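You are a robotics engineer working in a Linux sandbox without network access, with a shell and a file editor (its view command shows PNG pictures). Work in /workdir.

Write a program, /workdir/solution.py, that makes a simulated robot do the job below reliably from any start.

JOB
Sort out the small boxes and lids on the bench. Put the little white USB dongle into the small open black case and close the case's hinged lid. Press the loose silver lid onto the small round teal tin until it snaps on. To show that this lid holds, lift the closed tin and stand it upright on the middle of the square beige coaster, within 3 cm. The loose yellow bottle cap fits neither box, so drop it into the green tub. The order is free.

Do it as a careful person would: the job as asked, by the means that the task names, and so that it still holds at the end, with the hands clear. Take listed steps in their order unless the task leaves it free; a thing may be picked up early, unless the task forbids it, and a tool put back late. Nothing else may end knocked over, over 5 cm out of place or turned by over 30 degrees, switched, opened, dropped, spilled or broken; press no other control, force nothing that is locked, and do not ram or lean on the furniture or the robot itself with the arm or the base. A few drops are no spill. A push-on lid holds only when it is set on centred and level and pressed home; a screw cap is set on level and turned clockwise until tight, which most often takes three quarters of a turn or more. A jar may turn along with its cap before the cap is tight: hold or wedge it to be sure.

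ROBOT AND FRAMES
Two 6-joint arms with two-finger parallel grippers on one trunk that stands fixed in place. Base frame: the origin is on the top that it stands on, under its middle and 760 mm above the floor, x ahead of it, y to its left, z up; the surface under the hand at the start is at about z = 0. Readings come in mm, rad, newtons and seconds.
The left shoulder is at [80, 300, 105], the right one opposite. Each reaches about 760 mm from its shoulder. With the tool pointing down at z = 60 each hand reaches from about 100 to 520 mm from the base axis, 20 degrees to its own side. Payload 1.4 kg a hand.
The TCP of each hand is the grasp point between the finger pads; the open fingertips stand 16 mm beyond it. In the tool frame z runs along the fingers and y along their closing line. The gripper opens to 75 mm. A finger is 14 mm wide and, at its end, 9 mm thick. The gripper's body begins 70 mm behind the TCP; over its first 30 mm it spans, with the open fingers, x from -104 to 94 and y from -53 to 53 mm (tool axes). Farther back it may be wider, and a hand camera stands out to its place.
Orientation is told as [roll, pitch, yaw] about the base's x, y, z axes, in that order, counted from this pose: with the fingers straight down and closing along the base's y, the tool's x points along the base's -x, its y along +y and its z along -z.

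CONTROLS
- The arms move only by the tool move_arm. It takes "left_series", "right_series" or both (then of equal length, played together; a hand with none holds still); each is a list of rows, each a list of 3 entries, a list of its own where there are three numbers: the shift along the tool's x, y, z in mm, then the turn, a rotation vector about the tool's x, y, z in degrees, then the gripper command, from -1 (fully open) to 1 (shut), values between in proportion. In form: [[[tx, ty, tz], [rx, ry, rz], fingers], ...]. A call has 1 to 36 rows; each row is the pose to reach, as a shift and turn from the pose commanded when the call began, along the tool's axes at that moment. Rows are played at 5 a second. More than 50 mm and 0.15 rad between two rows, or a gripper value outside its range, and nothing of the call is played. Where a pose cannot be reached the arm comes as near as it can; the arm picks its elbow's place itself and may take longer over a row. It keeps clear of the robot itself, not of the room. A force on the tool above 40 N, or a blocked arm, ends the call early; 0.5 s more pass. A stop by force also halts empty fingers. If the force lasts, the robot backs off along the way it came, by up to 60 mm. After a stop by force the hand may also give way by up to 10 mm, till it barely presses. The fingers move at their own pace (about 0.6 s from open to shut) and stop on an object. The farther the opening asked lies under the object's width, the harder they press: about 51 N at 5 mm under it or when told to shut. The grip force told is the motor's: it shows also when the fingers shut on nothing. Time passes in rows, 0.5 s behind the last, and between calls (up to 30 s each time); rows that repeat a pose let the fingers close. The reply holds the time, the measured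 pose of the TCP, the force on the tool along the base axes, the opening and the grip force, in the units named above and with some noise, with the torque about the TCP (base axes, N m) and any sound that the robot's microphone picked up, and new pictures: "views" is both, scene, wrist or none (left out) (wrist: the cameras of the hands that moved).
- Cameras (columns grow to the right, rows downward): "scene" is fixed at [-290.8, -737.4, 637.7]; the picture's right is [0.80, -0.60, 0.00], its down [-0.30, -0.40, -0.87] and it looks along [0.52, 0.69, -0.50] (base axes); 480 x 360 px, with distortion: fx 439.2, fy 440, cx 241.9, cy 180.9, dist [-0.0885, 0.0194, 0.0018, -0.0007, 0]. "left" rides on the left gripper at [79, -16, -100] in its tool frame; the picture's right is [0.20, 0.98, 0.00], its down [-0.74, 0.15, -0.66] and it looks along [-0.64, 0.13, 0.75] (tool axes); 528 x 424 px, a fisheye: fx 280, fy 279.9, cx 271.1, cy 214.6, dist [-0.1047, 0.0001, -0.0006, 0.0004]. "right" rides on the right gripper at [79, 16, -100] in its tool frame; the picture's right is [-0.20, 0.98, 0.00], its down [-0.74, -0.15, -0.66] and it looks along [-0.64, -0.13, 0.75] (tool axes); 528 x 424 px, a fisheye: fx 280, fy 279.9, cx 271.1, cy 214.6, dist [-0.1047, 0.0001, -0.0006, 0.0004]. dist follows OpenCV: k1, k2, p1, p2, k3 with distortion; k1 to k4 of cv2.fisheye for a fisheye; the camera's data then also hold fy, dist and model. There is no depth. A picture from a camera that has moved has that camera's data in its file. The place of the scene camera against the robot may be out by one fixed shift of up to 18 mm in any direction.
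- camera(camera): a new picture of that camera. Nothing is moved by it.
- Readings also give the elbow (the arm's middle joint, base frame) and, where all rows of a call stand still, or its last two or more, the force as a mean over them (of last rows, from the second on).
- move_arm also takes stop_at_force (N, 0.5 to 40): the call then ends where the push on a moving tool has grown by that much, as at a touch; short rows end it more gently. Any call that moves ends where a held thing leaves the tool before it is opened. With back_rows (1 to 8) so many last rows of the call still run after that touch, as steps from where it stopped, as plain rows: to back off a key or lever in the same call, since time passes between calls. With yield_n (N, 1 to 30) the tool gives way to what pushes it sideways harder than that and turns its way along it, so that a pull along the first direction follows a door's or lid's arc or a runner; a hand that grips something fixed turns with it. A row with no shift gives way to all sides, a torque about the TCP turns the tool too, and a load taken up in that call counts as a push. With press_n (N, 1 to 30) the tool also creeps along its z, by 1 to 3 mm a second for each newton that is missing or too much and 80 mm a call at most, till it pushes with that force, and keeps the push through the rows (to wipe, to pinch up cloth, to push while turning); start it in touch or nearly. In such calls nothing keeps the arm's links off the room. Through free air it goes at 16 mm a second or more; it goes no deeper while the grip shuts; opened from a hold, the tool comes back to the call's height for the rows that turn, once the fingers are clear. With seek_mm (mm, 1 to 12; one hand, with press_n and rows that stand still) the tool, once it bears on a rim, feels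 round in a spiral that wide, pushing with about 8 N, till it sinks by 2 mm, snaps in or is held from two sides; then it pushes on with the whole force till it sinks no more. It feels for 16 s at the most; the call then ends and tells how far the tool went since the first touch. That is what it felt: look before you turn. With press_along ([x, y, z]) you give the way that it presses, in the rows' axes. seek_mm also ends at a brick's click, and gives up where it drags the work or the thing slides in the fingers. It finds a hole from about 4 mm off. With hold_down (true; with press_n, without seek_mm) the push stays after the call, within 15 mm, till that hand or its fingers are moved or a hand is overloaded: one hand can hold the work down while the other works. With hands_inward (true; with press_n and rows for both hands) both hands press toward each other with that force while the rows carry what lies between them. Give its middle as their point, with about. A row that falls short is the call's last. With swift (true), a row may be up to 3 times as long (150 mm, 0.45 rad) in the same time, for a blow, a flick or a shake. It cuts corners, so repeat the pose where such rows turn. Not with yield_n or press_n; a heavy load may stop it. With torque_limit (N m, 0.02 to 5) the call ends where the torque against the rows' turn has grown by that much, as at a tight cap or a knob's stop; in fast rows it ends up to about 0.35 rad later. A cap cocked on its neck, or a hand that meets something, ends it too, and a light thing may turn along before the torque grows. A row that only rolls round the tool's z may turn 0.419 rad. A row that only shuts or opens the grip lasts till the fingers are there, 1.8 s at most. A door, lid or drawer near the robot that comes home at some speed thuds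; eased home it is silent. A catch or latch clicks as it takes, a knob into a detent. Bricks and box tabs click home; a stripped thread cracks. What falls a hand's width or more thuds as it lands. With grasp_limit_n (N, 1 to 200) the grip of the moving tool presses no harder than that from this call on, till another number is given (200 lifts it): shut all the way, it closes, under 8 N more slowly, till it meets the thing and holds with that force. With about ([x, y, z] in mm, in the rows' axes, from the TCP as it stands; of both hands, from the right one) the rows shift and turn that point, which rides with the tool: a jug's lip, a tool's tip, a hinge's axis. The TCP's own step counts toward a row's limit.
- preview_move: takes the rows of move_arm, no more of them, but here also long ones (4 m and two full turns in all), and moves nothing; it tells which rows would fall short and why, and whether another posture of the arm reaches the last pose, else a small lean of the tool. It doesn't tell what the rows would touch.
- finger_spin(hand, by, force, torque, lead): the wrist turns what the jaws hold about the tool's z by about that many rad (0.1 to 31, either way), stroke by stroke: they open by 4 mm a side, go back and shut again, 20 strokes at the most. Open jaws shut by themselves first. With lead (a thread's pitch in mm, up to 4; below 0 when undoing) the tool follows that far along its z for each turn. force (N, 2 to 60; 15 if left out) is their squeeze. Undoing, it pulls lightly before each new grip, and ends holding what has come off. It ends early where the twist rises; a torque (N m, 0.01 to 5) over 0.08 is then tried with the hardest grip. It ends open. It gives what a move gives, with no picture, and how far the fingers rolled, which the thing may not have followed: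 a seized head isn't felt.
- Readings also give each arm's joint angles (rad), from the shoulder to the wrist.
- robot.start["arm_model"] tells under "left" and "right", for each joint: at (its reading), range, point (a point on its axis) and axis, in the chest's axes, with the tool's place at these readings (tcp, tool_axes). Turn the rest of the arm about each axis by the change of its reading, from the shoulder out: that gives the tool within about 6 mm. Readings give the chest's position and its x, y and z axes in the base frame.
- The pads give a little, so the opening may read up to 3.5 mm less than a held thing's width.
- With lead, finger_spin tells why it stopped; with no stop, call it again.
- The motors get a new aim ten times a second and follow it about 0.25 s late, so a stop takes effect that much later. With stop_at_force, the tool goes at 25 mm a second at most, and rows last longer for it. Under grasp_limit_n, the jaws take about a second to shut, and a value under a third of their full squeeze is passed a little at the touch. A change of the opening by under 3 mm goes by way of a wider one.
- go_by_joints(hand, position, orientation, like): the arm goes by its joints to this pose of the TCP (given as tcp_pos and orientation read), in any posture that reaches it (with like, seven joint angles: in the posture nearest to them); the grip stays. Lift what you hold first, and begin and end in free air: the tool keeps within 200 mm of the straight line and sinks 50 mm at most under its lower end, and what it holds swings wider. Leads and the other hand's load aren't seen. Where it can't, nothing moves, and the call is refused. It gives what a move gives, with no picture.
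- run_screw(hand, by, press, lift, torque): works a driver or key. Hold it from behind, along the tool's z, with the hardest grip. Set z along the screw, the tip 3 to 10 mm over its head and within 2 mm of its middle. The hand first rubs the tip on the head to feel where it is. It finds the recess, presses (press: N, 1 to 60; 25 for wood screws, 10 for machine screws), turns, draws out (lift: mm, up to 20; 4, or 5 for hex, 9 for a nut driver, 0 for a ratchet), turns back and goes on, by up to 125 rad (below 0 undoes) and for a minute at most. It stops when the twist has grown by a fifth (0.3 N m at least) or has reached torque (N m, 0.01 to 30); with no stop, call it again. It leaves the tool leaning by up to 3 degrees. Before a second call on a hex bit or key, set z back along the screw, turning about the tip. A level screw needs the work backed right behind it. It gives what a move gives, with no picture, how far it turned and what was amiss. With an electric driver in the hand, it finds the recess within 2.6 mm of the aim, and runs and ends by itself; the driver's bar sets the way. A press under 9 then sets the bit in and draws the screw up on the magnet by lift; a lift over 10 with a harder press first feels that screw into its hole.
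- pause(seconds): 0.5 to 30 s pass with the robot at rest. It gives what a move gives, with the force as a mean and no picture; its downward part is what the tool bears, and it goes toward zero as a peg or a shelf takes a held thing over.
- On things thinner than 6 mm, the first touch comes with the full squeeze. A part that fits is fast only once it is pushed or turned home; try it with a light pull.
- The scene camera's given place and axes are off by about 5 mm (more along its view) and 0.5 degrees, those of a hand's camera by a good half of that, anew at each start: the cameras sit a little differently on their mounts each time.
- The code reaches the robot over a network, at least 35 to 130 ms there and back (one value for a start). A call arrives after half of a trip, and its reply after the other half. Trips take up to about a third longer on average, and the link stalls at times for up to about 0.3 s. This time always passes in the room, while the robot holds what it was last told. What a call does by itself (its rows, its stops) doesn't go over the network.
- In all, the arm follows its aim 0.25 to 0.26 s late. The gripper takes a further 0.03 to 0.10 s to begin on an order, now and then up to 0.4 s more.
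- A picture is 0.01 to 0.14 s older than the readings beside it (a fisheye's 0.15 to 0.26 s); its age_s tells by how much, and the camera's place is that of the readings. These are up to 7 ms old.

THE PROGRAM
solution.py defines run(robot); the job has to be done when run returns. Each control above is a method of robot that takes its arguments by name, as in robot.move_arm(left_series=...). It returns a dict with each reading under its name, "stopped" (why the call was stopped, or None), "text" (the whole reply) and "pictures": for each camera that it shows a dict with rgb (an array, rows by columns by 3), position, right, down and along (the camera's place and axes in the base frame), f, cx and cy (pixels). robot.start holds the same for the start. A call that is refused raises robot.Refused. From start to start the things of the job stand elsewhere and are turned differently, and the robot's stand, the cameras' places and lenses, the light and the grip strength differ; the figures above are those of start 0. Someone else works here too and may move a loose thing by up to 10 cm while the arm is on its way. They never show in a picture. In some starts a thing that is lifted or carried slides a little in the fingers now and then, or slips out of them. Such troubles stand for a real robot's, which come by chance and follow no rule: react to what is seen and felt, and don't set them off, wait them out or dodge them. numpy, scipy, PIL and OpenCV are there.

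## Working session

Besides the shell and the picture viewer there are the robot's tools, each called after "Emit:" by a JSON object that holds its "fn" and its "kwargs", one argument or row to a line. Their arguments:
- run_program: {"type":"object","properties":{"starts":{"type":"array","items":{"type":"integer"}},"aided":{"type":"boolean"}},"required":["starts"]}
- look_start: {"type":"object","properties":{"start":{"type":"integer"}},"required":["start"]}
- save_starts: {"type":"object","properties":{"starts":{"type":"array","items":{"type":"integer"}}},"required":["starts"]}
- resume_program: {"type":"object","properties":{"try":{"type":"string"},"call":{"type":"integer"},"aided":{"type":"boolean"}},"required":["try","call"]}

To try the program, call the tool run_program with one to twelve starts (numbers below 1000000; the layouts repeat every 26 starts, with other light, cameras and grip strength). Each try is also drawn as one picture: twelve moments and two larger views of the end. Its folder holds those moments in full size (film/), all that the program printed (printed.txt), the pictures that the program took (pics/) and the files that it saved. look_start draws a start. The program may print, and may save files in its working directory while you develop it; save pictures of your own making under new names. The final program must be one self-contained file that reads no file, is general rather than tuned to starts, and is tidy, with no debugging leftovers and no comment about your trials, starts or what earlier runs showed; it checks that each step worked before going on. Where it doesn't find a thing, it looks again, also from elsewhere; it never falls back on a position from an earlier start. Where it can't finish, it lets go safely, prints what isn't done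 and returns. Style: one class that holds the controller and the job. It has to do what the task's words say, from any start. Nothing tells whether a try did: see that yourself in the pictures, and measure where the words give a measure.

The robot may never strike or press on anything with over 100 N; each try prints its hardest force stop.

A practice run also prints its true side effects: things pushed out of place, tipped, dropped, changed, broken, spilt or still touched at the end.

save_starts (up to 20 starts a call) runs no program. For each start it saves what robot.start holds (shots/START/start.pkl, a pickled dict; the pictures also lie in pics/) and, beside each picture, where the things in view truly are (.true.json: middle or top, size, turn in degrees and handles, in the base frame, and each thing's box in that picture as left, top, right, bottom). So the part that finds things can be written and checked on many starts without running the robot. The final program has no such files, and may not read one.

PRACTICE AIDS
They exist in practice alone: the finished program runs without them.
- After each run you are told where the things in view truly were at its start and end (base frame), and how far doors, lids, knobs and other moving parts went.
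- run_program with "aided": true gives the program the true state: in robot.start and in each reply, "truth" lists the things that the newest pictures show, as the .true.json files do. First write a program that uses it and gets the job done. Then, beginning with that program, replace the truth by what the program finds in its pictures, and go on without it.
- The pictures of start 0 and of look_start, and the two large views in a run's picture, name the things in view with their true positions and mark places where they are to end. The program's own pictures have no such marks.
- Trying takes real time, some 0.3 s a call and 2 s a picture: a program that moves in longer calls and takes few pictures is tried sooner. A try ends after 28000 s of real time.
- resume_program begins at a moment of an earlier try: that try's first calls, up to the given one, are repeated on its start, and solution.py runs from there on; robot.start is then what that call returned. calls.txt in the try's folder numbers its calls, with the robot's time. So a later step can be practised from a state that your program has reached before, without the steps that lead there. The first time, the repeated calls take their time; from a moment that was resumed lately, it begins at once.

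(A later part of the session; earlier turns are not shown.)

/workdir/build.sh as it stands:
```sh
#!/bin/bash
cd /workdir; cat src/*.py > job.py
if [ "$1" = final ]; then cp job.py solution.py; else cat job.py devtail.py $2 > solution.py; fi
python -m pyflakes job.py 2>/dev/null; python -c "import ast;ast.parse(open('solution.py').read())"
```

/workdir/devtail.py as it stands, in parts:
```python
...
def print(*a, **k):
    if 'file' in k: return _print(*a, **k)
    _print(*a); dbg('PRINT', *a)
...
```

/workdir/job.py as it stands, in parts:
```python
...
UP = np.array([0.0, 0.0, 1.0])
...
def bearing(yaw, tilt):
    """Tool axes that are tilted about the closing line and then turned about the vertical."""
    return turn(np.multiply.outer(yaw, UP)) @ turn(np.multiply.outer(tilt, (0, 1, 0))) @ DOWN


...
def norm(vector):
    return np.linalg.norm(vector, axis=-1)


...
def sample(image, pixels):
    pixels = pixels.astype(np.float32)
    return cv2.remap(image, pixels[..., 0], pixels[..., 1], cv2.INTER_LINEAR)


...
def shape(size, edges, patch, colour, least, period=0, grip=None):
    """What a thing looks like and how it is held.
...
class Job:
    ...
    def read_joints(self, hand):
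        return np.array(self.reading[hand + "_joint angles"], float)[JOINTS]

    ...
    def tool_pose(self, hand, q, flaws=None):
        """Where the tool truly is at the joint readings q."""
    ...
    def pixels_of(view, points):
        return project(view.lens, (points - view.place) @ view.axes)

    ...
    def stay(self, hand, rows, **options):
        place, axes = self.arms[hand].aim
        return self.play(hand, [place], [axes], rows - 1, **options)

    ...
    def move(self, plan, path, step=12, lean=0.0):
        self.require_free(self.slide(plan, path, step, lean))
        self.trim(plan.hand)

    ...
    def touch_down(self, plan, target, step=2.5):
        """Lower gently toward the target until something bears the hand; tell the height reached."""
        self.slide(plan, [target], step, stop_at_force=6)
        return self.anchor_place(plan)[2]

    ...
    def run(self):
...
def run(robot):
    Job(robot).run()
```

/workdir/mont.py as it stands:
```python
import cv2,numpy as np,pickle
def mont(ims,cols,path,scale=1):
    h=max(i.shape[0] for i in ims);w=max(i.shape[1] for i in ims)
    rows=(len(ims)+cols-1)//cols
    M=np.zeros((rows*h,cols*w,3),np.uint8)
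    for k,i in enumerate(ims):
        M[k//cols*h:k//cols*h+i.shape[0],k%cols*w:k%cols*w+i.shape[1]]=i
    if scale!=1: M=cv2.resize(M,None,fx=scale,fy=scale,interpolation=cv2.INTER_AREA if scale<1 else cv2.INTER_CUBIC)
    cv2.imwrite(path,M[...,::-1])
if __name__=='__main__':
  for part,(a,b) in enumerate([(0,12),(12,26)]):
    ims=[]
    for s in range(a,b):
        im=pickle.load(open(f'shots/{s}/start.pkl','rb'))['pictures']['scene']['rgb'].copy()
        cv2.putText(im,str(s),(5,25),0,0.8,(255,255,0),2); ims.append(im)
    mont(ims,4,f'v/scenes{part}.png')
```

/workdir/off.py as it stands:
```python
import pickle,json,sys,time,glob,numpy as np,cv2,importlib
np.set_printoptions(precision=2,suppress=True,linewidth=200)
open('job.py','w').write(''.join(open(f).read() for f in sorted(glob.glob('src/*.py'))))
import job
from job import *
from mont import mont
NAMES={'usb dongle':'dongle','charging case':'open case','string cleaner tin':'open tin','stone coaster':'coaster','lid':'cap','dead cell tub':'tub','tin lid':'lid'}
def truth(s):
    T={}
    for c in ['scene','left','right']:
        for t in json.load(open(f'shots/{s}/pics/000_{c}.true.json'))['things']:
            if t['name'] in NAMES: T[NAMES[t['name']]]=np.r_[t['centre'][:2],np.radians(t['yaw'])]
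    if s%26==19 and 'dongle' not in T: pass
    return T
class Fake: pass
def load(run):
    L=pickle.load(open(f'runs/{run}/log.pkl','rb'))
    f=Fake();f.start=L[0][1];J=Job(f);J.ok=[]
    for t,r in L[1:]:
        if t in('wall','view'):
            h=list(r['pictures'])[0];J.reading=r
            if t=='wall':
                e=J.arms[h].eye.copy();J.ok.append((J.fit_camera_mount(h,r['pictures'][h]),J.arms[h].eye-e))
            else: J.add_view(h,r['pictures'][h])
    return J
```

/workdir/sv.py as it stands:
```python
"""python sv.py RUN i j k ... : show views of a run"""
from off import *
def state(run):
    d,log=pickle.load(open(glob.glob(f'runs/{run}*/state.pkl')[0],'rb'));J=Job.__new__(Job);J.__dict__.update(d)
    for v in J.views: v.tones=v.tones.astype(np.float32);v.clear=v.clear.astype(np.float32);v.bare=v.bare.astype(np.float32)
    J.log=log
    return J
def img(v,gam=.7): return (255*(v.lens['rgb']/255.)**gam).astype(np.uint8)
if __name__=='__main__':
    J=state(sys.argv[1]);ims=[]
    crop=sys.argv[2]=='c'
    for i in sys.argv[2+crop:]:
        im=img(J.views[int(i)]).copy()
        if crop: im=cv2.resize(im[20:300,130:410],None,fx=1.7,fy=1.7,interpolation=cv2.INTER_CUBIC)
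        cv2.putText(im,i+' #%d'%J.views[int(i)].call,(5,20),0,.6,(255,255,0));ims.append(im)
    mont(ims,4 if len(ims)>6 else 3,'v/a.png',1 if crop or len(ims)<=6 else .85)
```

```bash
cd /workdir && for s in 62 63 57; do echo == $s; grep -n -A9 'approach tub' runs/016_start$s/debug.txt | sed -n '11,22p' | cut -c1-190; done; for s in 56 57 61; do echo == $s; grep -n -A7 'approach open case' runs/016_start$s/debug.txt | sed -n '10,17p' | cut -c1-190; done
```

```text
== 62
--
73:      * approach tub: right yaw -15 tilt -12 merit 3.70 room 18.4 end [ 396.3 -493.1   48. ] 11.8s
74- 51 t155 r move<settle n5  tcp [ 394.6 -493.5   97.9] z [11.3 -3.1] F [ 2.3 -1.5  0.9] gap 30.0  
75- 52 t156 r settle<put_away n2  tcp [ 395.  -493.7   98.5] z [11.4 -3.1] F [-3.1  1.1 -0.8] gap 30.0  
76- 53 t157 r settle<put_away n2  tcp [ 396.8 -492.7   98. ] z [11.6 -3.3] F [ 2.2 -2.2  1.2] gap 30.0  
77- 54 t160 r move<put_away n9  tcp [ 397.5 -491.6   74.3] z [12.8 -2.7] F [-3.1 -1.3 14.9] gap 30.0  
78- 55 t162 r set_fingers<put_away n6  tcp [ 395.9 -495.2   73.8] z [12.6 -3.2] F [-6.9 -3.2 14.4] gap 39.9  
79- 56 t164 r move<put_away n8  tcp [ 396.  -492.   116.2] z [11.9 -3.2] F [-1.7  0.5 -0.6] gap 40.2  
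80- 57 t169 r travel<approach n23  tcp [ 349.9 -516.6  120.2] z [-0.1  0.1] F [ 2.9 -3.1  1. ] gap 40.2  
81- 58 t171 r set_fingers<approach n6  tcp [ 349.6 -517.3  120.7] z [-0.   0.1] F [-1.   0.4 -0.7] gap 50.0  
82- 59 t172 r look<approach n2 {'views': 'wrist'} tcp [ 349.6 -517.3  120.7] z [-0.   0.1] F [-0.1  1.4 -1.7] gap 50.0  
--
== 63
--
71:      * approach tub: right yaw 15 tilt 0 merit 3.92 room 16.9 end [ 342.2 -494.1   48. ] 11.6s
72- 49 t146 r move<settle n5  tcp [ 343.9 -493.5   97.8] z [-0.  0.] F [-2.6 -0.3  0.2] gap 30.3  
73- 50 t147 r settle<put_away n2  tcp [ 343.9 -493.5   97.8] z [-0.  0.] F [-0.6  1.   0.7] gap 30.3  
74- 51 t148 r settle<put_away n2  tcp [ 343.4 -493.2   96.1] z [-0.1  0.1] F [ 1.3 -0.4  0.2] gap 30.3  
75- 52 t151 r move<put_away n9  tcp [ 343.2 -492.6   74.4] z [ 0.3 -0.3] F [-4.9  0.2 17.9] gap 30.3  
76- 53 t153 r set_fingers<put_away n6  tcp [ 341.7 -490.    74.6] z [-0.1  0.5] F [-7.3  4.2 16.9] gap 39.5  
77- 54 t155 r move<put_away n8  tcp [ 344.3 -492.2  115.1] z [0.1 0.3] F [-2.1  2.2 -0.8] gap 40.2  
78- 55 t157 r travel<approach n6  tcp [ 384.7 -466.   123.5] z [ 0. -0.] F [-3.2  0.4 -0.6] gap 40.2  
79- 56 t159 r set_fingers<approach n6  tcp [ 382.6 -464.   123.1] z [-0.7  0.4] F [-4.8  0.6 -0.8] gap 49.8  
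80- 57 t160 r look<approach n2 {'views': 'wrist'} tcp [ 382.6 -464.   123.1] z [-0.7  0.4] F [-4.2  1.6 -1. ] gap 49.8  
--
== 57
--
73:      * approach tub: right yaw -0 tilt -12 merit 3.52 room 9.7 end [ 394.2 -227.    48. ] 9.0s
74- 49 t148 r move<settle n5  tcp [ 393.1 -226.6   99.6] z [12.1  0. ] F [-1.4 -0.8  0.9] gap 30.4  
75- 50 t149 r settle<put_away n2  tcp [ 393.7 -226.5   98.4] z [11.8 -0.1] F [-3.6 -0.1 -0.8] gap 30.4  
76- 51 t151 r move<put_away n9  tcp [ 392.9 -226.7   67.8] z [11.6 -0.1] F [0.7 0.1 1. ] gap 30.4  
77- 52 t153 r set_fingers<put_away n6  tcp [ 392.4 -227.8   65.9] z [11.6  0. ] F [3.2 0.8 0.6] gap 40.2  
78- 53 t156 r move<put_away n8  tcp [ 395.1 -225.9  116.3] z [11.8 -0. ] F [-1.9 -0.8 -1. ] gap 40.2  
79- 54 t160 r travel<approach n19  tcp [ 381.9 -272.5  120.2] z [ 0.1 -0.4] F [ 0.1  0.7 -0.1] gap 40.2  
80- 55 t162 r set_fingers<approach n6  tcp [ 381.1 -271.2  119.8] z [-0.1 -0.4] F [1.8 0.7 0.4] gap 50.3  
81- 56 t163 r look<approach n2 {'views': 'wrist'} tcp [ 381.1 -271.2  119.8] z [-0.1 -0.4] F [ 2.1 -0.3  0.8] gap 50.3  
82-      * look view 17 matches 110 play [-0.0, -0.01, 0.0, 0.05, 0.03, -0.02] 4.4s
--
== 56
111:      * approach open case: left yaw 90 tilt 0 merit 3.02 room 6.6 end [298.  224.8  14. ] 14.4s
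112- 74 t204 l move<settle n5  tcp [297.1 227.3  56.7] z [-0.1  0.1] F [0.8 1.  0.8] gap 12.6  
113- 75 t206 l move<put_away n8  tcp [297.5 227.4  33. ] z [-0.1  0.1] F [-0.8  0.   8. ] gap 12.6  
114- 76 t209 l set_fingers<put_away n6  tcp [298.1 227.5  32.9] z [ 0.  -0.1] F [ 1.6  0.8 11.2] gap 21.3  
115- 77 t211 l move<put_away n7  tcp [299.2 227.1  75.3] z [-0.1 -0.1] F [ 0.7  0.6 -1.9] gap 21.4  
116- 78 t215 l travel<approach n17  tcp [348.5 221.8 122.8] z [ 0.1 -0.1] F [-2.6  0.7 -2.7] gap 21.4  
117- 79 t217 l set_fingers<approach n6  tcp [348.8 222.3 122.7] z [ 0.2 -0.1] F [1.8 0.1 0.8] gap 49.6  
118- 80 t218 l look<approach n2 {'views': 'wrist'} tcp [348.3 222.4 122.3] z [ 0.1 -0.1] F [ 0.8 -0.1  0.9] gap 49.6  
== 57
109:      * approach open case: left yaw -30 tilt 0 merit 3.12 room 6.5 end [347.  202.1  14. ] 12.9s
110- 70 t207 l move<settle n5  tcp [347.6 201.6  57.6] z [ 0.1 -0.1] F [-0.2 -0.1  1.2] gap 12.5  
111- 71 t208 l settle<put_away n2  tcp [347.5 201.5  55.7] z [0. 0.] F [ 0.1 -1.   0.3] gap 12.5  
112- 72 t209 l settle<put_away n2  tcp [347.5 201.5  55.7] z [0. 0.] F [ 1.3 -0.1  1.5] gap 12.5  
113- 73 t210 l settle<put_away n2  tcp [348.6 201.4  55.9] z [ 0.1 -0.1] F [-2.3  1.3 -0.2] gap 12.5  
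114- 74 t212 l move<put_away n8  tcp [347.8 200.9  32.8] z [ 0.2 -0. ] F [ 0.8 -0.2  4.4] gap 12.5  
115- 75 t214 l set_fingers<put_away n6  tcp [348.  201.5  32.8] z [ 0.2 -0. ] F [-0.2 -0.8  4.9] gap 21.7  
116- 76 t216 l move<put_away n7  tcp [348.5 201.1  72.8] z [0.1 0. ] F [ 0.6 -0.1 -1. ] gap 21.6  
== 61
112:      * approach open case: left yaw 120 tilt 0 merit 2.59 room 5.1 end [364.3 294.4  14. ] 21.3s
113- 72 t208 l move<settle n5  tcp [362.7 295.5  58.1] z [0. 0.] F [ 0.4 -0.3  1. ] gap 12.6  
114- 73 t210 l settle<put_away n2  tcp [363.6 296.3  57.4] z [0.1 0.1] F [ 0.7 -0.4  0.9] gap 12.6  
115- 74 t210 l settle<put_away n2  tcp [363.6 296.3  57.4] z [0.1 0.1] F [-0.5 -0.8  1.1] gap 12.6  
116- 75 t212 l settle<put_away n2  tcp [363.3 296.6  55.8] z [0. 0.] F [ 0.3 -0.5  1.1] gap 12.6  
117- 76 t214 l move<put_away n7  tcp [363.9 297.3  33.6] z [0.1 0. ] F [ 0.1 -0.2  4.6] gap 12.6  
118- 77 t216 l set_fingers<put_away n6  tcp [364.  296.6  33.5] z [0.2 0. ] F [ 0.3 -0.1  5.8] gap 21.6  
119- 78 t218 l move<put_away n7  tcp [364.  296.3  73.2] z [ 0. -0.] F [ 0.4  0.2 -2. ] gap 21.6  
```

```bash
cd /workdir && python brief.py 016_start59 | cut -c1-900; grep -n 'approach\|search open case\|look view' runs/016_start59/debug.txt | sed -n '18,64p' | cut -c1-170; grep -v '^ *\*' runs/015*/debug.txt | tail -34 | cut -c1-150
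```

```text
016_start59 [coaste.95 tub.95 openca.80 shutca.46 openti.87 closed.70 lid.96 cap.97 dongle.84] tub:r.75 F cap:r.96 tub:r.70 tub:r.75 T case:l.86 F dongle:l-36.89 WEAK16 WEAK9 WEAK20 
   !! Setback: the open case does not stay put
   T0.3 [coaste.95 tub.97 openca.74 shutca.50 openti.89 closed.73 lid.98 cap.88 dongle.81] lid:r.97 (.72 2.7,15.4,0.4) tin:r.95 (.74 2.7,15.4,0.4) S0.83 T72.5 snap@139:press_till_snap/15N tin:r.97 (.72 2.8,73.3,0.0) S0.86 (.60 -0.2,74.5,1.6) coaster:r2.74 T11.2 tin:r.77 case:l.86 F dongle:l-36.82 WEAK0 WEAK8 WEAK20 
   !! Setback: the open case does not stay put
   T-0.5 [coaste.85 tub.96 openca.81 shutca.60 openti.50 closed.82 lid.33 cap.87 dongle.83] case:l.87 F dongle:l-36.89 WEAK14 WEAK22 WEAK30 
   !! Setback: the open case does not stay put
   T-0.4 [coaste.82 tub.94 openca.79 shutca.49 openti.53 closed.78 lid.45 cap.91 dongle.80] case:l.84 F dongle:l-36.90 
   !! Setback: the dongle slipped out of the fingers
   [coaste.84 tub.97 openca.75 shutca.48 openti.41 closed.91 lid.40 cap.88 dongle.82] case:l.87 F dongle:l-36.90 WEAK7 WEAK17 WEAK20 
   !! Setback: the open case does not stay put
   T-0.9 [coaste.86 tub.95 openca.80 shutca.58 openti.49 closed.80 lid.33 cap.87 dongle.81] case:l.86 F dongle:l-36.88 WEAK15 WEAK30 WEAK26 
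   !! Setback: the open case does not stay put
   T0.1 [coaste.82 tub.95 openca.79 shutca.52 openti.50 closed.78 lid.44 cap.91 dongle.79] case:l.85 F dongle:l-36.87 WEAK0 WEAK36 WEAK16 WEAK25 
   !! Setback: the open case does not stay put
   T-0.2 [coaste.84 tub.97 openca.74 shutca.49 openti.40 closed.91 lid.40 cap.88 dongle.81]
81: 58 t161 r look<approach n2 {'views': 'wrist'} tcp [ 268.7 -452.   121.7] z [ 0.  -0.1] F [-2.3  2.3 -1. ] gap 50.0  
82:      * look view 17 matches 217 play [-0.12, 0.01, 0.0, -0.02, -0.02, 0.09] 3.9s
84:      * approach tub: right yaw -30 tilt 0 merit 3.31 room 35.0 end [ 224.3 -426.5  105. ] 9.5s
87: 60 t171 l travel<approach n25  tcp [358.7 102.7 120.5] z [-0.3  0.2] F [ 1.5 -1.7  1.1] gap 75.1  
88: 61 t173 l set_fingers<approach n6  tcp [360.4 102.7 121.4] z [-0.1 -0.1] F [-2.   1.2 -1.3] gap 49.8  
89: 62 t174 l look<approach n2 {'views': 'wrist'} tcp [360.4 102.7 121.4] z [-0.1 -0.1] F [-2.3  1.  -1.4] gap 49.8  
90:      * look view 18 matches 220 play [-0.01, -0.01, 0.03, 0.06, -0.0, 0.06] 3.6s
91:      * search open case 1v (8,) -> [396.4 134.2   0. ] yaw 177 score 0.86 0.1s
92:      * approach open case: left yaw -138 tilt 0 merit 2.95 room 17.0 end [396.4 134.2 105. ] 16.5s
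94: 63 t186 l travel<approach n23  tcp [218.7  68.7  71.1] z [ 30.6 -13.7] F [-1.2  0.2  1. ] gap 49.8  
95: 64 t188 l set_fingers<approach n6  tcp [218.1  68.3  69.8] z [ 30.5 -13.6] F [-1.   1.4 -0.1] gap 34.1  
96: 65 t188 l look<approach n2 {'views': 'wrist'} tcp [218.4  67.8  70.5] z [ 30.6 -13.7] F [0.1 1.3 0.8] gap 34.1  
97:      * look view 19 matches 119 play [0.05, 0.03, 0.02, 0.01, 0.06, -0.13] 3.1s
100: 66 t197 l travel<approach n8  tcp [201.3 129.5  69.3] z [ 31.6 -10.4] F [ 1.1 -0.2  0.3] gap 34.1  
101: 67 t198 l look<approach n2 {'views': 'wrist'} tcp [201.3 129.5  69.3] z [ 31.6 -10.4] F [-0.5  1.  -0.1] gap 34.1  
102:      * look view 20 matches 169 play [-0.04, -0.02, -0.06, -0.04, 0.08, -0.04] 3.6s
104:      * approach dongle: left yaw -20 tilt -36 merit 2.26 room 50.5 end [205.3 126.1  10.6] 42.9s
111: 73 t217 l travel<approach n18  tcp [395.  144.5  77.6] z [  8.6 -32.2] F [-0.5  0.1  2.4] gap 12.7  
112: 74 t218 l look<approach n2 {'views': 'wrist'} tcp [395.  144.5  77.6] z [  8.6 -32.2] F [-0.4 -0.2  0.8] gap 12.7  
113:      * look view 21 matches 16 play [0.13, -0.01, 0.05, 0.06, -0.01, -0.04] 3.8s
114:      * search open case 1v (8,) -> [395.8 131.    0. ] yaw 88 score 0.59 0.3s
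115: 75 t221 l travel<approach n8  tcp [398.6 136.3  78.1] z [  0.1 -33.4] F [-0.5 -0.9  1.2] gap 12.7  
116: 76 t222 l look<approach n2 {'views': 'wrist'} tcp [398.6 136.3  78.1] z [  0.1 -33.4] F [-0.4  0.   1.5] gap 12.7  
117:      * look view 22 matches 46 play [-0.08, -0.0, 0.03, 0.08, 0.02, 0.06] 4.1s
118:      * search open case 1v (8,) -> [396.3 135.4   0. ] yaw 177 score 0.68 0.2s
119: 77 t226 l travel<approach n9  tcp [394.4 142.8  77.3] z [  8.8 -32.6] F [0.7 0.7 1.8] gap 12.7  
120: 78 t227 l look<approach n2 {'views': 'wrist'} tcp [394.3 142.8  77.3] z [  8.8 -32.6] F [0.6 0.7 1.2] gap 12.7  
121:      * look view 23 matches 9 play [-0.06, 0.02, 0.02, 0.0, 0.0, 0.02] 3.2s
122:      * search open case 1v (8,) -> [397.  130.3   0. ] yaw 89 score 0.59 0.4s
123: 79 t231 l travel<approach n8  tcp [400.  136.6  78.9] z [  0.3 -33.5] F [0.4 0.  1.6] gap 12.7  
124: 80 t232 l look<approach n2 {'views': 'wrist'} tcp [400.2 136.5  79. ] z [  0.3 -33.5] F [ 0.6 -0.7  1.8] gap 12.7  
125:      * look view 24 matches 55 play [-0.03, -0.04, 0.03, 0.07, 0.0, 0.07] 3.3s
126:      * search open case 1v (8,) -> [396.4 135.    0. ] yaw 178 score 0.67 0.2s
127: 81 t236 l travel<approach n9  tcp [394.7 143.1  78.4] z [  8.4 -32.6] F [-0.3  0.9  1.6] gap 12.6  
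128: 82 t237 l look<approach n2 {'views': 'wrist'} tcp [394.7 143.1  78.4] z [  8.4 -32.6] F [0.1 0.5 1.7] gap 12.7  
129:      * look view 25 matches 20 play [-0.04, -0.0, 0.0, 0.02, -0.01, 0.02] 3.7s
130:      * search open case 1v (8,) -> [399.4 137.7   0. ] yaw 89 score 0.61 0.1s
174:      * search open case 14v () -> [395.7 135.    0. ] yaw 178 score 0.74 8.5s
181:121 t362 r travel<approach n19  tcp [ 343.4 -233.    72.1] z [-0. -0.] F [-0.1  1.   1.3] gap 75.0  
182:122 t364 r set_fingers<approach n6  tcp [ 343.5 -232.7   71.3] z [ 0. -0.] F [ 0.6 -0.3  0.8] gap 67.9  
183:123 t365 r look<approach n2 {'views': 'wrist'} tcp [ 343.5 -232.7   71.3] z [ 0. -0.] F [ 0.  -0.3  0.5] gap 67.9  
184:      * look view 14 matches 158 play [-0.0, 0.0, 0.0, 0.02, -0.06, 0.02] 3.5s
186:      * approach lid: right yaw 75 tilt 0 merit 3.24 room 27.2 end [ 343.2 -234.8    7.5] 44.9s
193:129 t380 r travel<approach n13  tcp [205.8 -59.4 120.7] z [-0.  0.] F [ 0.7  1.3 -2.1] gap 46.8  
194:130 t381 r look<approach n2 {'views': 'wrist'} tcp [205.8 -59.4 120.7] z [-0.  0.] F [ 0.2  1.3 -0.8] gap 46.8  
195:      * look view 15 matches 200 play [-0.0, 0.11, 0.02, -0.06, 0.09, 0.04] 3.7s
198:      * approach open tin: right yaw 60 tilt 0 merit 3.27 room 36.8 end [ 180.4 -104.   105. ] 12.2s
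 81 t237 l look<approach n2 {'views': 'wrist'} tcp [323.  204.2 119.2] z [-0.1 -0.2] F [ 2.2 -1.2  0.5] gap 0.3  
 82 t243 l move<EXPERIMENT n7  tcp [318.7 204.6  82.8] z [-0.1 -0.1] F [ 0.3 -0.6  1. ] gap 0.3  
 83 t248 l move<EXPERIMENT n21  tcp [352.9 130.9  66.1] z [-0.4  0. ] F [-3.1  1.4 -1.2] gap 0.3  
 84 t249 l move<EXPERIMENT n5  tcp [352.9 130.9  66.1] z [-0.4  0. ] F [-2.8  1.5 -0.6] gap 0.3  
z 56.07014100224777 None
 85 t250 l EXPERIMENT<run n2 {'views': 'both'} tcp [352.9 130.9  66.1] z [-0.4  0. ] F [-2.5  1.  -1.4] gap 0.3  
 86 t252 l move<EXPERIMENT n5  tcp [353.5 130.7  65.4] z [-0.3 -0. ] F [-3.8  1.8 -0.6] gap 0.3  
z 55.394144721626745 None
 87 t254 l move<EXPERIMENT n5  tcp [353.9 130.5  65. ] z [-0.3 -0. ] F [-1.8  1.8  0.9] gap 0.3  
z 55.0494758185804 None
 88 t255 l move<EXPERIMENT n5  tcp [354.5 130.3  64.4] z [-0.2 -0. ] F [-0.1  1.2  0.3] gap 0.3  
z 54.37274307094128 None
 89 t257 l move<EXPERIMENT n6  tcp [354.  130.5  62.9] z [-0.3 -0. ] F [ 0.4 -0.9  1.4] gap 0.3  
z 52.90633157260568 None
 90 t259 l move<EXPERIMENT n5  tcp [353.4 130.1  60.5] z [-0.4  0. ] F [ 1.4 -0.2  1.6] gap 0.3  
z 50.539537070418355 None
 91 t260 l move<EXPERIMENT n4  tcp [354.2 130.4  59.8] z [-0.2 -0. ] F [ 1.5 -0.6  1.7] gap 0.3  
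z 49.769125372784906 None
 92 t261 l EXPERIMENT<run n2 {'views': 'both'} tcp [353.8 131.   59.2] z [-0.3  0.1] F [0.4 0.3 2. ] gap 0.3  
 93 t262 l move<EXPERIMENT n4  tcp [353.8 131.   59.2] z [-0.3  0.1] F [ 0.6 -0.6  0.2] gap 0.3  
z 49.214035473333574 None
 94 t264 l move<EXPERIMENT n5  tcp [353.6 130.3  58.7] z [-0.2  0.1] F [-0.4 -0.2  1.8] gap 0.3  
z 48.704555030164 None
 95 t266 l move<EXPERIMENT n5  tcp [353.6 130.3  58.7] z [-0.2  0.1] F [-0.3 -0.1  1.7] gap 0.3  
z 48.704555030164 None
 96 t268 l move<EXPERIMENT n6  tcp [354.  130.6  57.1] z [-0.3 -0. ] F [ 1.6 -0.9  4.7] gap 0.3  
z 47.081458261267784 None
 97 t269 l move<EXPERIMENT n6  tcp [354.3 130.4  56.4] z [-0.2 -0.1] F [ 3.1 -0.9  7.4] gap 0.3  
z 46.39515761646158 None
 98 t271 l move<EXPERIMENT n6  tcp [353.9 129.9  56.1] z [-0.2 -0. ] F [2.1 0.6 7.8] gap 0.3  
z 46.07042895746682 None
 99 t273 l move<EXPERIMENT n7  tcp [354.1 130.2  56.2] z [-0.2 -0.2] F [1.6 0.8 9.2] gap 0.3  
z 46.2402889344167 None
100 t276 l move<EXPERIMENT n8  tcp [354.9 129.5 103.4] z [-0.4 -0.1] F [ 0.9 -0.2 -1.2] gap 0.3  
```

```bash
cd /workdir && for d in runs/01[246]_*; do grep -B5 'move<put_away' $d/debug.txt | grep -A6 '\* approach' | grep 'approach\|move<put_away' | sed -E 's/ +/ /g; s/merit [0-9.]+//; s/ z \[.*\] F/ F/' | cut -c1-100 | paste - - | sed "s|^|${d:5} |" | cut -c1-220; done
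```

```text
014_start52  * approach tub: right yaw -15 tilt 0  room 14.2 end [ 320.3 -379. 48. ] 13.0s	 51 t148 r move<put_away n9 tcp [ 320.5 -379.5 66.6] F [-1.2 0.1 0.8] gap 30.4 
014_start52  53 t152 r move<put_away n8 tcp [ 321.7 -379.4 114.5] F [-0.4 -0.2 -1.9] gap 40.2 	 * approach open case: left yaw 30 tilt 0  room 5.6 end [409.1 208.3 34. ] 10.2s
014_start52  74 t203 l move<put_away n4 tcp [409.9 209.2 50.7] F [-0.8 -0.3 0.5] gap 12.7 	 76 t207 l move<put_away n6 tcp [411.1 208.9 72.3] F [-0.7 0.1 -1.6] gap 21.5 
014_start53  * approach tub: right yaw -60 tilt 0  room 19.5 end [ 305.4 -426.1 48. ] 12.5s	 52 t150 r move<put_away n9 tcp [ 305.7 -426.9 66.4] F [-0.2 0.6 1.3] gap 30.0 
014_start53  * approach open case: left yaw -75 tilt 0  room 4.7 end [349.3 138.2 14. ] 10.0s	 73 t205 l move<put_away n8 tcp [350.4 135.5 32.9] F [ 2.8 -2.5 9.2] gap 12.4 
014_start53  75 t210 l move<put_away n7 tcp [350.7 134.9 71.8] F [ 1. -0.5 -1.3] gap 21.7 	
014_start54  * approach tub: right yaw -60 tilt 0  room 20.5 end [ 302.8 -422.5 48. ] 13.2s	 49 t148 r move<put_away n9 tcp [ 302.6 -423.1 66.2] F [-0.3 0.4 1.2] gap 30.3 
014_start54  51 t152 r move<put_away n8 tcp [ 303.5 -423.9 114.4] F [-1.3 0.4 -1.5] gap 39.9 	 * approach open case: left yaw -150 tilt 12  room 6.5 end [262.1 219.1 26. ] 9.3s
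014_start54  74 t208 l move<put_away n6 tcp [258.8 218.2 44.3] F [ 1.4 -1.1 1. ] gap 13.0 	 76 t212 l move<put_away n6 tcp [260.2 217. 75.6] F [ 0.8 -0.1 -0.4] gap 21.5 
014_start55  * approach tub: right yaw -0 tilt 0  room 15.9 end [ 322.7 -303.8 48. ] 12.2s	 50 t150 r move<put_away n9 tcp [ 323.5 -303.9 67.3] F [0.2 0.3 1.4] gap 30.4 
014_start55  52 t154 r move<put_away n8 tcp [ 324.3 -303.4 114.3] F [ 0. -0.2 -2. ] gap 40.5 	 * approach open case: left yaw 120 tilt 0  room 6.8 end [277.1 329. 26. ] 14.4s
014_start55  70 t206 l move<put_away n6 tcp [275. 330.7 43.5] F [-0.3 0. 1.7] gap 12.7 	 72 t210 l move<put_away n6 tcp [275.7 330.2 74.4] F [-0.1 1. -0.8] gap 21.5 
016_start56  * approach tub: right yaw -30 tilt 0  room 20.0 end [ 281.1 -483.9 48. ] 11.9s	 52 t150 r move<put_away n9 tcp [ 282.7 -484.5 66.4] F [-0.2 -0.1 1.5] gap 30.1 
016_start56  54 t154 r move<put_away n8 tcp [ 282.8 -484.1 114.3] F [ 0.7 -0.5 -1.5] gap 40.3 	 * approach open case: left yaw 90 tilt 0  room 6.6 end [298. 224.8 14. ] 14.4s
016_start56  75 t206 l move<put_away n8 tcp [297.5 227.4 33. ] F [-0.8 0. 8. ] gap 12.6 	 77 t211 l move<put_away n7 tcp [299.2 227.1 75.3] F [ 0.7 0.6 -1.9] gap 21.4 
016_start57  * approach tub: right yaw -0 tilt -12  room 9.7 end [ 394.2 -227. 48. ] 9.0s	 51 t151 r move<put_away n9 tcp [ 392.9 -226.7 67.8] F [0.7 0.1 1. ] gap 30.4 
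016_start57  53 t156 r move<put_away n8 tcp [ 395.1 -225.9 116.3] F [-1.9 -0.8 -1. ] gap 40.2 	 * approach open case: left yaw -30 tilt 0  room 6.5 end [347. 202.1 14. ] 12.9s
016_start57  74 t212 l move<put_away n8 tcp [347.8 200.9 32.8] F [ 0.8 -0.2 4.4] gap 12.5 	
016_start58  * approach tub: right yaw -75 tilt 0  room 16.0 end [ 345.5 -274.5 48. ] 17.9s	 54 t162 r move<put_away n9 tcp [ 345.1 -276. 69.2] F [-0.8 0.2 1.4] gap 30.0 
016_start58  56 t166 r move<put_away n8 tcp [ 347.4 -275.7 115.8] F [-0.4 0.5 -1.9] gap 40.2 	 * approach open case: left yaw -105 tilt -12  room 5.7 end [242.1 212.6 34. ] 17.4s
016_start58  77 t222 l move<put_away n5 tcp [242.2 214.3 52.1] F [0.1 0.3 0.3] gap 12.6 	 79 t226 l move<put_away n6 tcp [243.2 211.8 73.7] F [ 0. 0.4 -2.1] gap 21.3 
016_start59  * approach tub: right yaw -45 tilt 0  room 18.6 end [ 226.1 -429.7 48. ] 12.3s	 53 t152 r move<put_away n9 tcp [ 227.6 -429.5 67.4] F [-0.9 0.3 1.2] gap 30.0 
016_start60  * approach tub: right yaw 60 tilt 0  room 17.6 end [ 318.7 -304.8 48. ] 11.9s	 51 t151 r move<put_away n9 tcp [ 319.8 -302.8 66.6] F [0.4 0.1 1.6] gap 30.0 
016_start60  53 t155 r move<put_away n8 tcp [ 319.7 -303.2 114.4] F [ 0.1 0.6 -1.4] gap 40.1 	 * approach open case: left yaw 105 tilt 0  room 8.2 end [384.8 266.6 26. ] 15.1s
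016_start60  71 t208 l move<put_away n6 tcp [384. 268.9 43.4] F [0. 0. 1.7] gap 12.8 	 73 t212 l move<put_away n6 tcp [384.1 267.7 72.7] F [-0.6 0.1 -0.9] gap 21.5 
016_start61  * approach tub: right yaw 30 tilt 0  room 16.6 end [ 314.8 -324.5 48. ] 8.7s	 50 t148 r move<put_away n9 tcp [ 315.4 -322.6 66.7] F [0.3 0.9 0.7] gap 30.3 
016_start61  52 t153 r move<put_away n8 tcp [ 316.1 -322.4 115.7] F [ 0. 0. -2.2] gap 40.4 	 * approach open case: left yaw 120 tilt 0  room 5.1 end [364.3 294.4 14. ] 21.3s
016_start61  76 t214 l move<put_away n7 tcp [363.9 297.3 33.6] F [ 0.1 -0.2 4.6] gap 12.6 	
016_start62  * approach tub: right yaw -15 tilt -12  room 18.4 end [ 396.3 -493.1 48. ] 11.8s	 54 t160 r move<put_away n9 tcp [ 397.5 -491.6 74.3] F [-3.1 -1.3 14.9] gap 30.0 
016_start62  56 t164 r move<put_away n8 tcp [ 396. -492. 116.2] F [-1.7 0.5 -0.6] gap 40.2 	
016_start63  * approach tub: right yaw 15 tilt 0  room 16.9 end [ 342.2 -494.1 48. ] 11.6s	 52 t151 r move<put_away n9 tcp [ 343.2 -492.6 74.4] F [-4.9 0.2 17.9] gap 30.3 
016_start63  54 t155 r move<put_away n8 tcp [ 344.3 -492.2 115.1] F [-2.1 2.2 -0.8] gap 40.2 	 * approach open case: left yaw 75 tilt 0  room 6.4 end [343. 100.3 34. ] 18.4s
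016_start63  82 t240 l move<put_away n5 tcp [343.1 102. 53. ] F [0.2 0.2 1.1] gap 27.4 	 84 t244 l move<put_away n5 tcp [344.1 101.1 73.4] F [ 0.3 0. -1.1] gap 36.5 
```

```bash
cd /workdir && python sv.py 016_start62 16 17 && python - <<'E'
import cv2,glob
a=cv2.imread('v/a.png');print(a.shape)
import subprocess
subprocess.run('python sv.py 016_start63 16 17 21',shell=True)
b=cv2.imread('v/a.png');print(b.shape)
import numpy as np
w=max(a.shape[1],b.shape[1])
cv2.imwrite('v/a.png',np.vstack([np.pad(x,((0,0),(0,w-x.shape[1]),(0,0))) for x in(a,b)]))
E
ls runs/016_start62 runs/016_start62/film; tail -5 runs/016_start62/printed.txt
```

```text
(424, 1584, 3)
(424, 1584, 3)
runs/016_start62:
calls.txt
debug.txt
film
film.png
pics
printed.txt
solution.py
state.pkl

runs/016_start62/film:
00_0s.png
01_22s.png
02_39s.png
03_57s.png
04_75s.png
05_131s.png
06_156s.png
07_194s.png
08_232s.png
09_278s.png
10_332s.png
11_374s.pngTraceback (most recent call last):
  File "/workdir/sv.py", line 10, in <module>
    J=state(sys.argv[1]);ims=[]
  File "/workdir/sv.py", line 4, in state
    d,log=pickle.load(open(glob.glob(f'runs/{run}*/state.pkl')[0],'rb'));J=Job.__new__(Job);J.__dict__.update(d)
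                           ~~~~~~~~~~~~~~~~~~~~~~~~~~~~~~~~~~~^^^
IndexError: list index out of range
```

View /workdir/v/a.png

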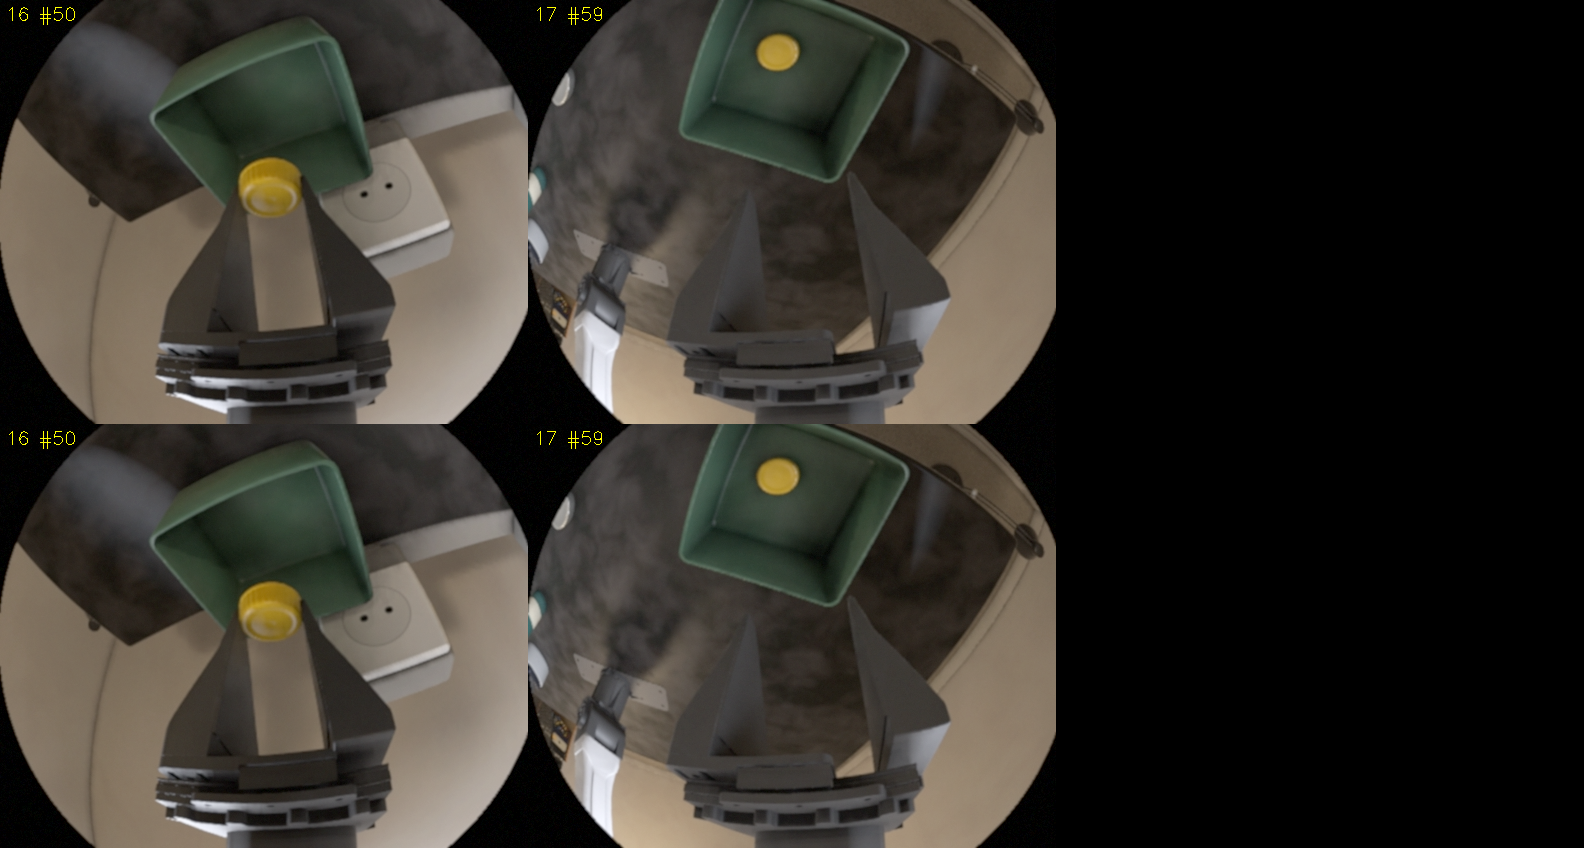

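```bash
cd /workdir && cat off.py | head -30; ls shots | tr '\n' ' '; ls runs/016_start62/pics | head -5; python - <<'E'
import cv2,numpy as np,glob
ims=[cv2.imread(f'runs/016_start{s}/film/{f}') for s,f in[(62,'06_156s.png')]]
print(ims[0].shape)
E
ls runs/016_start63 runs/016_start63/film 2>/dev/null | head -30
```

```text
import pickle,json,sys,time,glob,numpy as np,cv2,importlib
np.set_printoptions(precision=2,suppress=True,linewidth=200)
open('job.py','w').write(''.join(open(f).read() for f in sorted(glob.glob('src/*.py'))))
import job
from job import *
from mont import mont
NAMES={'usb dongle':'dongle','charging case':'open case','string cleaner tin':'open tin','stone coaster':'coaster','lid':'cap','dead cell tub':'tub','tin lid':'lid'}
def truth(s):
    T={}
    for c in ['scene','left','right']:
        for t in json.load(open(f'shots/{s}/pics/000_{c}.true.json'))['things']:
            if t['name'] in NAMES: T[NAMES[t['name']]]=np.r_[t['centre'][:2],np.radians(t['yaw'])]
    if s%26==19 and 'dongle' not in T: pass
    return T
class Fake: pass
def load(run):
    L=pickle.load(open(f'runs/{run}/log.pkl','rb'))
    f=Fake();f.start=L[0][1];J=Job(f);J.ok=[]
    for t,r in L[1:]:
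        if t in('wall','view'):
            h=list(r['pictures'])[0];J.reading=r
            if t=='wall':
                e=J.arms[h].eye.copy();J.ok.append((J.fit_camera_mount(h,r['pictures'][h]),J.arms[h].eye-e))
            else: J.add_view(h,r['pictures'][h])
    return J
0 1 10 11 12 13 14 15 16 17 18 19 2 20 21 22 23 24 25 27 28 29 3 31 32 34 37 39 4 42 43 47 5 51 6 7 8 9 000_left.json
000_left.png
000_right.json
000_right.png
000_scene.json
(400, 640, 3)
runs/016_start63:
calls.txt
debug.txt
film
film.png
pics
printed.txt
solution.py

runs/016_start63/film:
00_0s.png
01_27s.png
02_62s.png
03_116s.png
04_151s.png
05_200s.png
06_296s.png
07_366s.png
08_483s.png
09_624s.png
10_907s.png
11_1029s.png
```

View /workdir/runs/016_start62/film/06_156s.png

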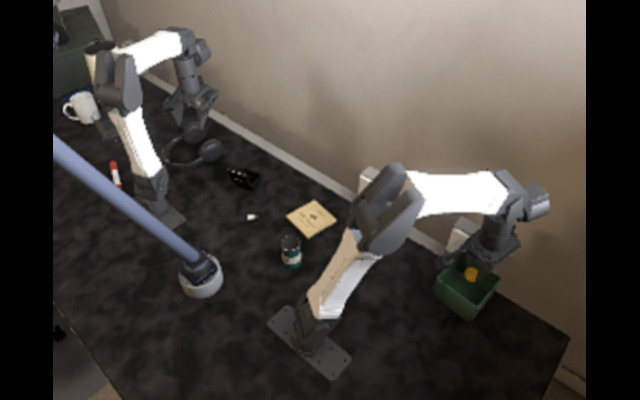

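```bash
cd /workdir && cat > t16.py <<'E'
from sv import *
rows=[]
for run,X in [('016_start62',452),('016_start62',462),('016_start56',452),('016_start61',452),('014_start53',452)]:
    J=state(run)
    y,z=np.meshgrid(np.arange(650,-700,-1.),np.arange(200,-10,-1.));P=np.stack([0*y+X,y,z],-1)
    tot=np.zeros(P.shape);W=np.zeros(P.shape[:2])+1e-20
    for v in J.views:
        px=J.pixels_of(v,P);d=P-v.place;w=(d[...,0]/norm(d)**2*200).clip(0)**6
        ok=(np.hypot(px[...,0]-v.lens['cx'],px[...,1]-v.lens['cy'])<.95*v.lens['f'])*(sample(v.clear,px)>.9);w=w*ok
        tot+=w[...,None]*sample(img(v).astype(np.float32),px);W+=w
    im=(tot/W[...,None]).astype(np.uint8).copy()
    for Y in range(-600,700,100): cv2.line(im,(650-Y,0),(650-Y,8),(255,255,0));cv2.putText(im,str(Y),(650-Y-15,20),0,.4,(255,255,0))
    for Z in (137,): cv2.line(im,(0,200-Z),(1350,200-Z),(255,0,0))
    rows.append(im)
cv2.imwrite('v/a.png',np.vstack(rows)[...,::-1])
E
python t16.py
```

```text
(no output)
```

View /workdir/v/a.png

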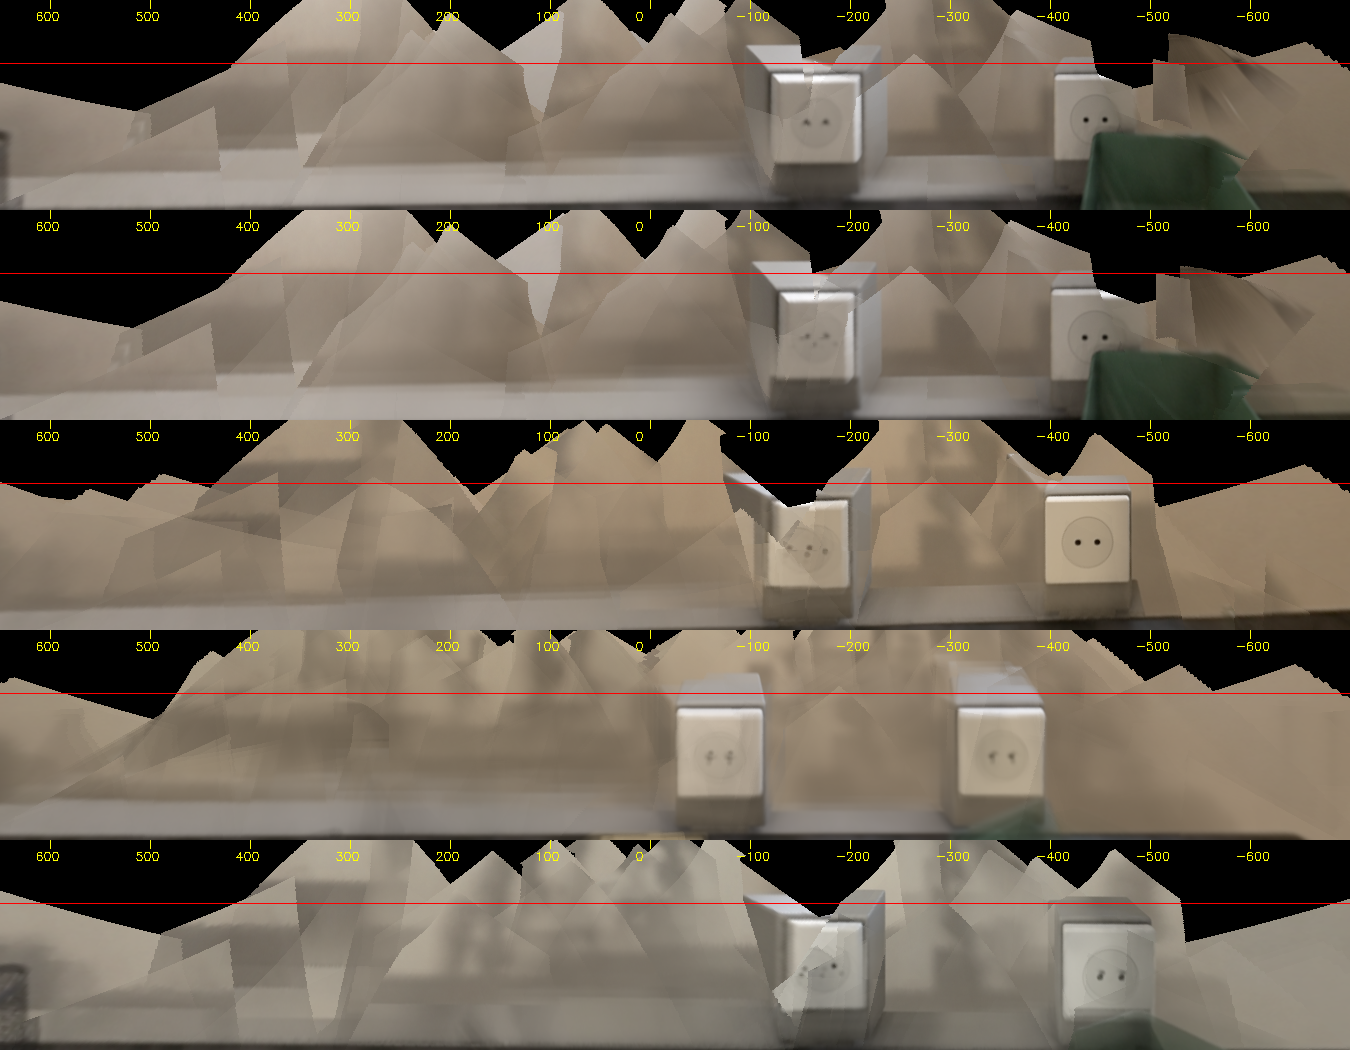

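```bash
cd /workdir && cat > x9.py <<'E'
RESUME=('016_start62',53)
def EXPERIMENT(J):
    h='right';arm=J.arms[h];arm.opening=0
    place,axes=J.tool_pose(h,J.read_joints(h))
    p=Record(hand=h,axes=bearing(np.radians(-15),np.radians(-12)),anchor=np.zeros(3))
    for k,(a,b) in enumerate([(0,0),(-15,0),(0,15),(0,-15)]):
        o=place*(1,1,0)+(a,b,0)
        J.move(p,[o+90*UP]);z=J.touch_down(p,o+58*UP);print(a,b,z,J.reading[h+'_wrist_force'],J.reading[h+'_ft_torque'],J.reading[h+'_joint angles'],J.reading['stopped'])
        if k==0: J.stay(h,2,views='both');J.pic=J.reading['pictures']
        J.move(p,[o+90*UP])
E
./build.sh dev x9.py
```

```text
(no output)
```

Emit:
{"fn": "resume_program", "kwargs": {
  "try": "016_start62",
  "call": 53
}}

```text
start 62: the program ran to its end; ended at 189 s after 13 calls; force stops 0; side effects: water bottle/cap is still touched; picture: runs/027_start62/film.png
truly, at the start (base frame, mm): usb dongle middle [222.0, 64.0, 4.0], turned -42.0 degrees; charging case middle [310.0, 182.0, 15.0], turned 106.0 degrees; charging case lid middle [272.0, 171.0, 58.0], turned to 100.0 degrees (shut 0.0, open 100.0); string cleaner tin middle [189.0, -125.0, 39.0], turned 150.0 degrees; stone coaster middle [327.0, -63.0, 6.0], turned -100.0 degrees; lid middle [250.0, -310.0, 7.0], turned 0.0 degrees; dead cell tub middle [390.0, -499.0, 35.0], turned -94.0 degrees; tin lid middle [350.0, -230.0, 6.0], turned 0.0 degrees; headphones middle [270.0, 430.0, 37.0], turned 80.0 degrees; pen pot middle [380.0, 590.0, 49.0], turned 0.0 degrees; marker pen middle [50.0, 530.0, 9.0], turned 70.0 degrees
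truly, at the end (base frame, mm): usb dongle middle [222.0, 64.0, 4.0], turned -42.0 degrees; charging case middle [310.0, 182.0, 15.0], turned 106.0 degrees; charging case lid middle [272.0, 171.0, 58.0], turned to 100.0 degrees (shut 0.0, open 100.0); string cleaner tin middle [189.0, -125.0, 39.0], turned 150.0 degrees; stone coaster middle [327.0, -63.0, 6.0], turned -100.0 degrees; lid middle [394.0, -514.0, 83.0], turned -15.0 degrees; dead cell tub middle [390.0, -499.0, 35.0], turned -94.0 degrees; headphones middle [270.0, 430.0, 37.0], turned 80.0 degrees; pen pot middle [380.0, 590.0, 49.0], turned 0.0 degrees; marker pen middle [50.0, 530.0, 9.0], turned 70.0 degrees; tumbler middle [150.0, 750.0, 46.0], turned 0.0 degrees
truly, parts that move: charging case lid turns from 0 (shut) to 100 (open) degrees: 100 at the start, 100 to 100 on the way, 100 at the end
0 0 78.06363303009212 [-3.8, 1.6, -0.6] [0.0, -0.02, 0.02] [-0.52, 0.44, 0.0, 1.454, 1.063, 1.527, -0.265] stopped in row 9 (right hand): the force on the tool changed by as much as was asked; the commanded pose now lies on the row's line, as far along as the tool got
-15 0 72.66788121518684 [-1.3, 0.9, -0.2] [0.0, -0.08, 0.02] [-0.538, 0.389, 0.0, 1.548, 1.021, 1.522, -0.283] stopped in row 11 (right hand): the force on the tool changed by as much as was asked; the commanded pose now lies on the row's line, as far along as the tool got
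0 15 77.81944861617967 [-3.6, 1.4, -0.5] [0.02, -0.04, -0.01] [-0.489, 0.407, 0.0, 1.503, 1.047, 1.534, -0.241] stopped in row 10 (right hand): the force on the tool changed by as much as was asked; the commanded pose now lies on the row's line, as far along as the tool got
0 -15 78.87481130559303 [-3.0, 1.4, -0.5] [-0.02, -0.01, 0.01] [-0.552, 0.466, 0.0, 1.412, 1.08, 1.527, -0.3] stopped in row 9 (right hand): the force on the tool changed by as much as was asked; the commanded pose now lies on the row's line, as far along as the tool got
```

```bash
cd /workdir && ls runs/027_start62/pics runs/027_start62/film && python - <<'E'
import cv2,numpy as np,glob
f=sorted(glob.glob('runs/027_start62/pics/*_scene.png'))[-1];a=cv2.imread(f);b=cv2.imread(f.replace('scene','right'))
g=lambda x:(255*(x/255.)**.6).astype(np.uint8)
a=cv2.resize(a[130:310,290:480],None,fx=4,fy=4,interpolation=cv2.INTER_CUBIC);b=cv2.resize(b,None,fx=720/424,fy=720/424,interpolation=cv2.INTER_CUBIC)
cv2.imwrite('v/a.png',g(np.hstack([a,b[:720]])))
E
```

```text
runs/027_start62/film:
00_0s.png
01_14s.png
02_27s.png
03_39s.png
04_50s.png
05_62s.png
06_80s.png
07_130s.png
08_147s.png
09_166s.png
10_179s.png
11_189s.png

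runs/027_start62/pics:
076_right.json
076_right.png
076_scene.json
076_scene.png
```

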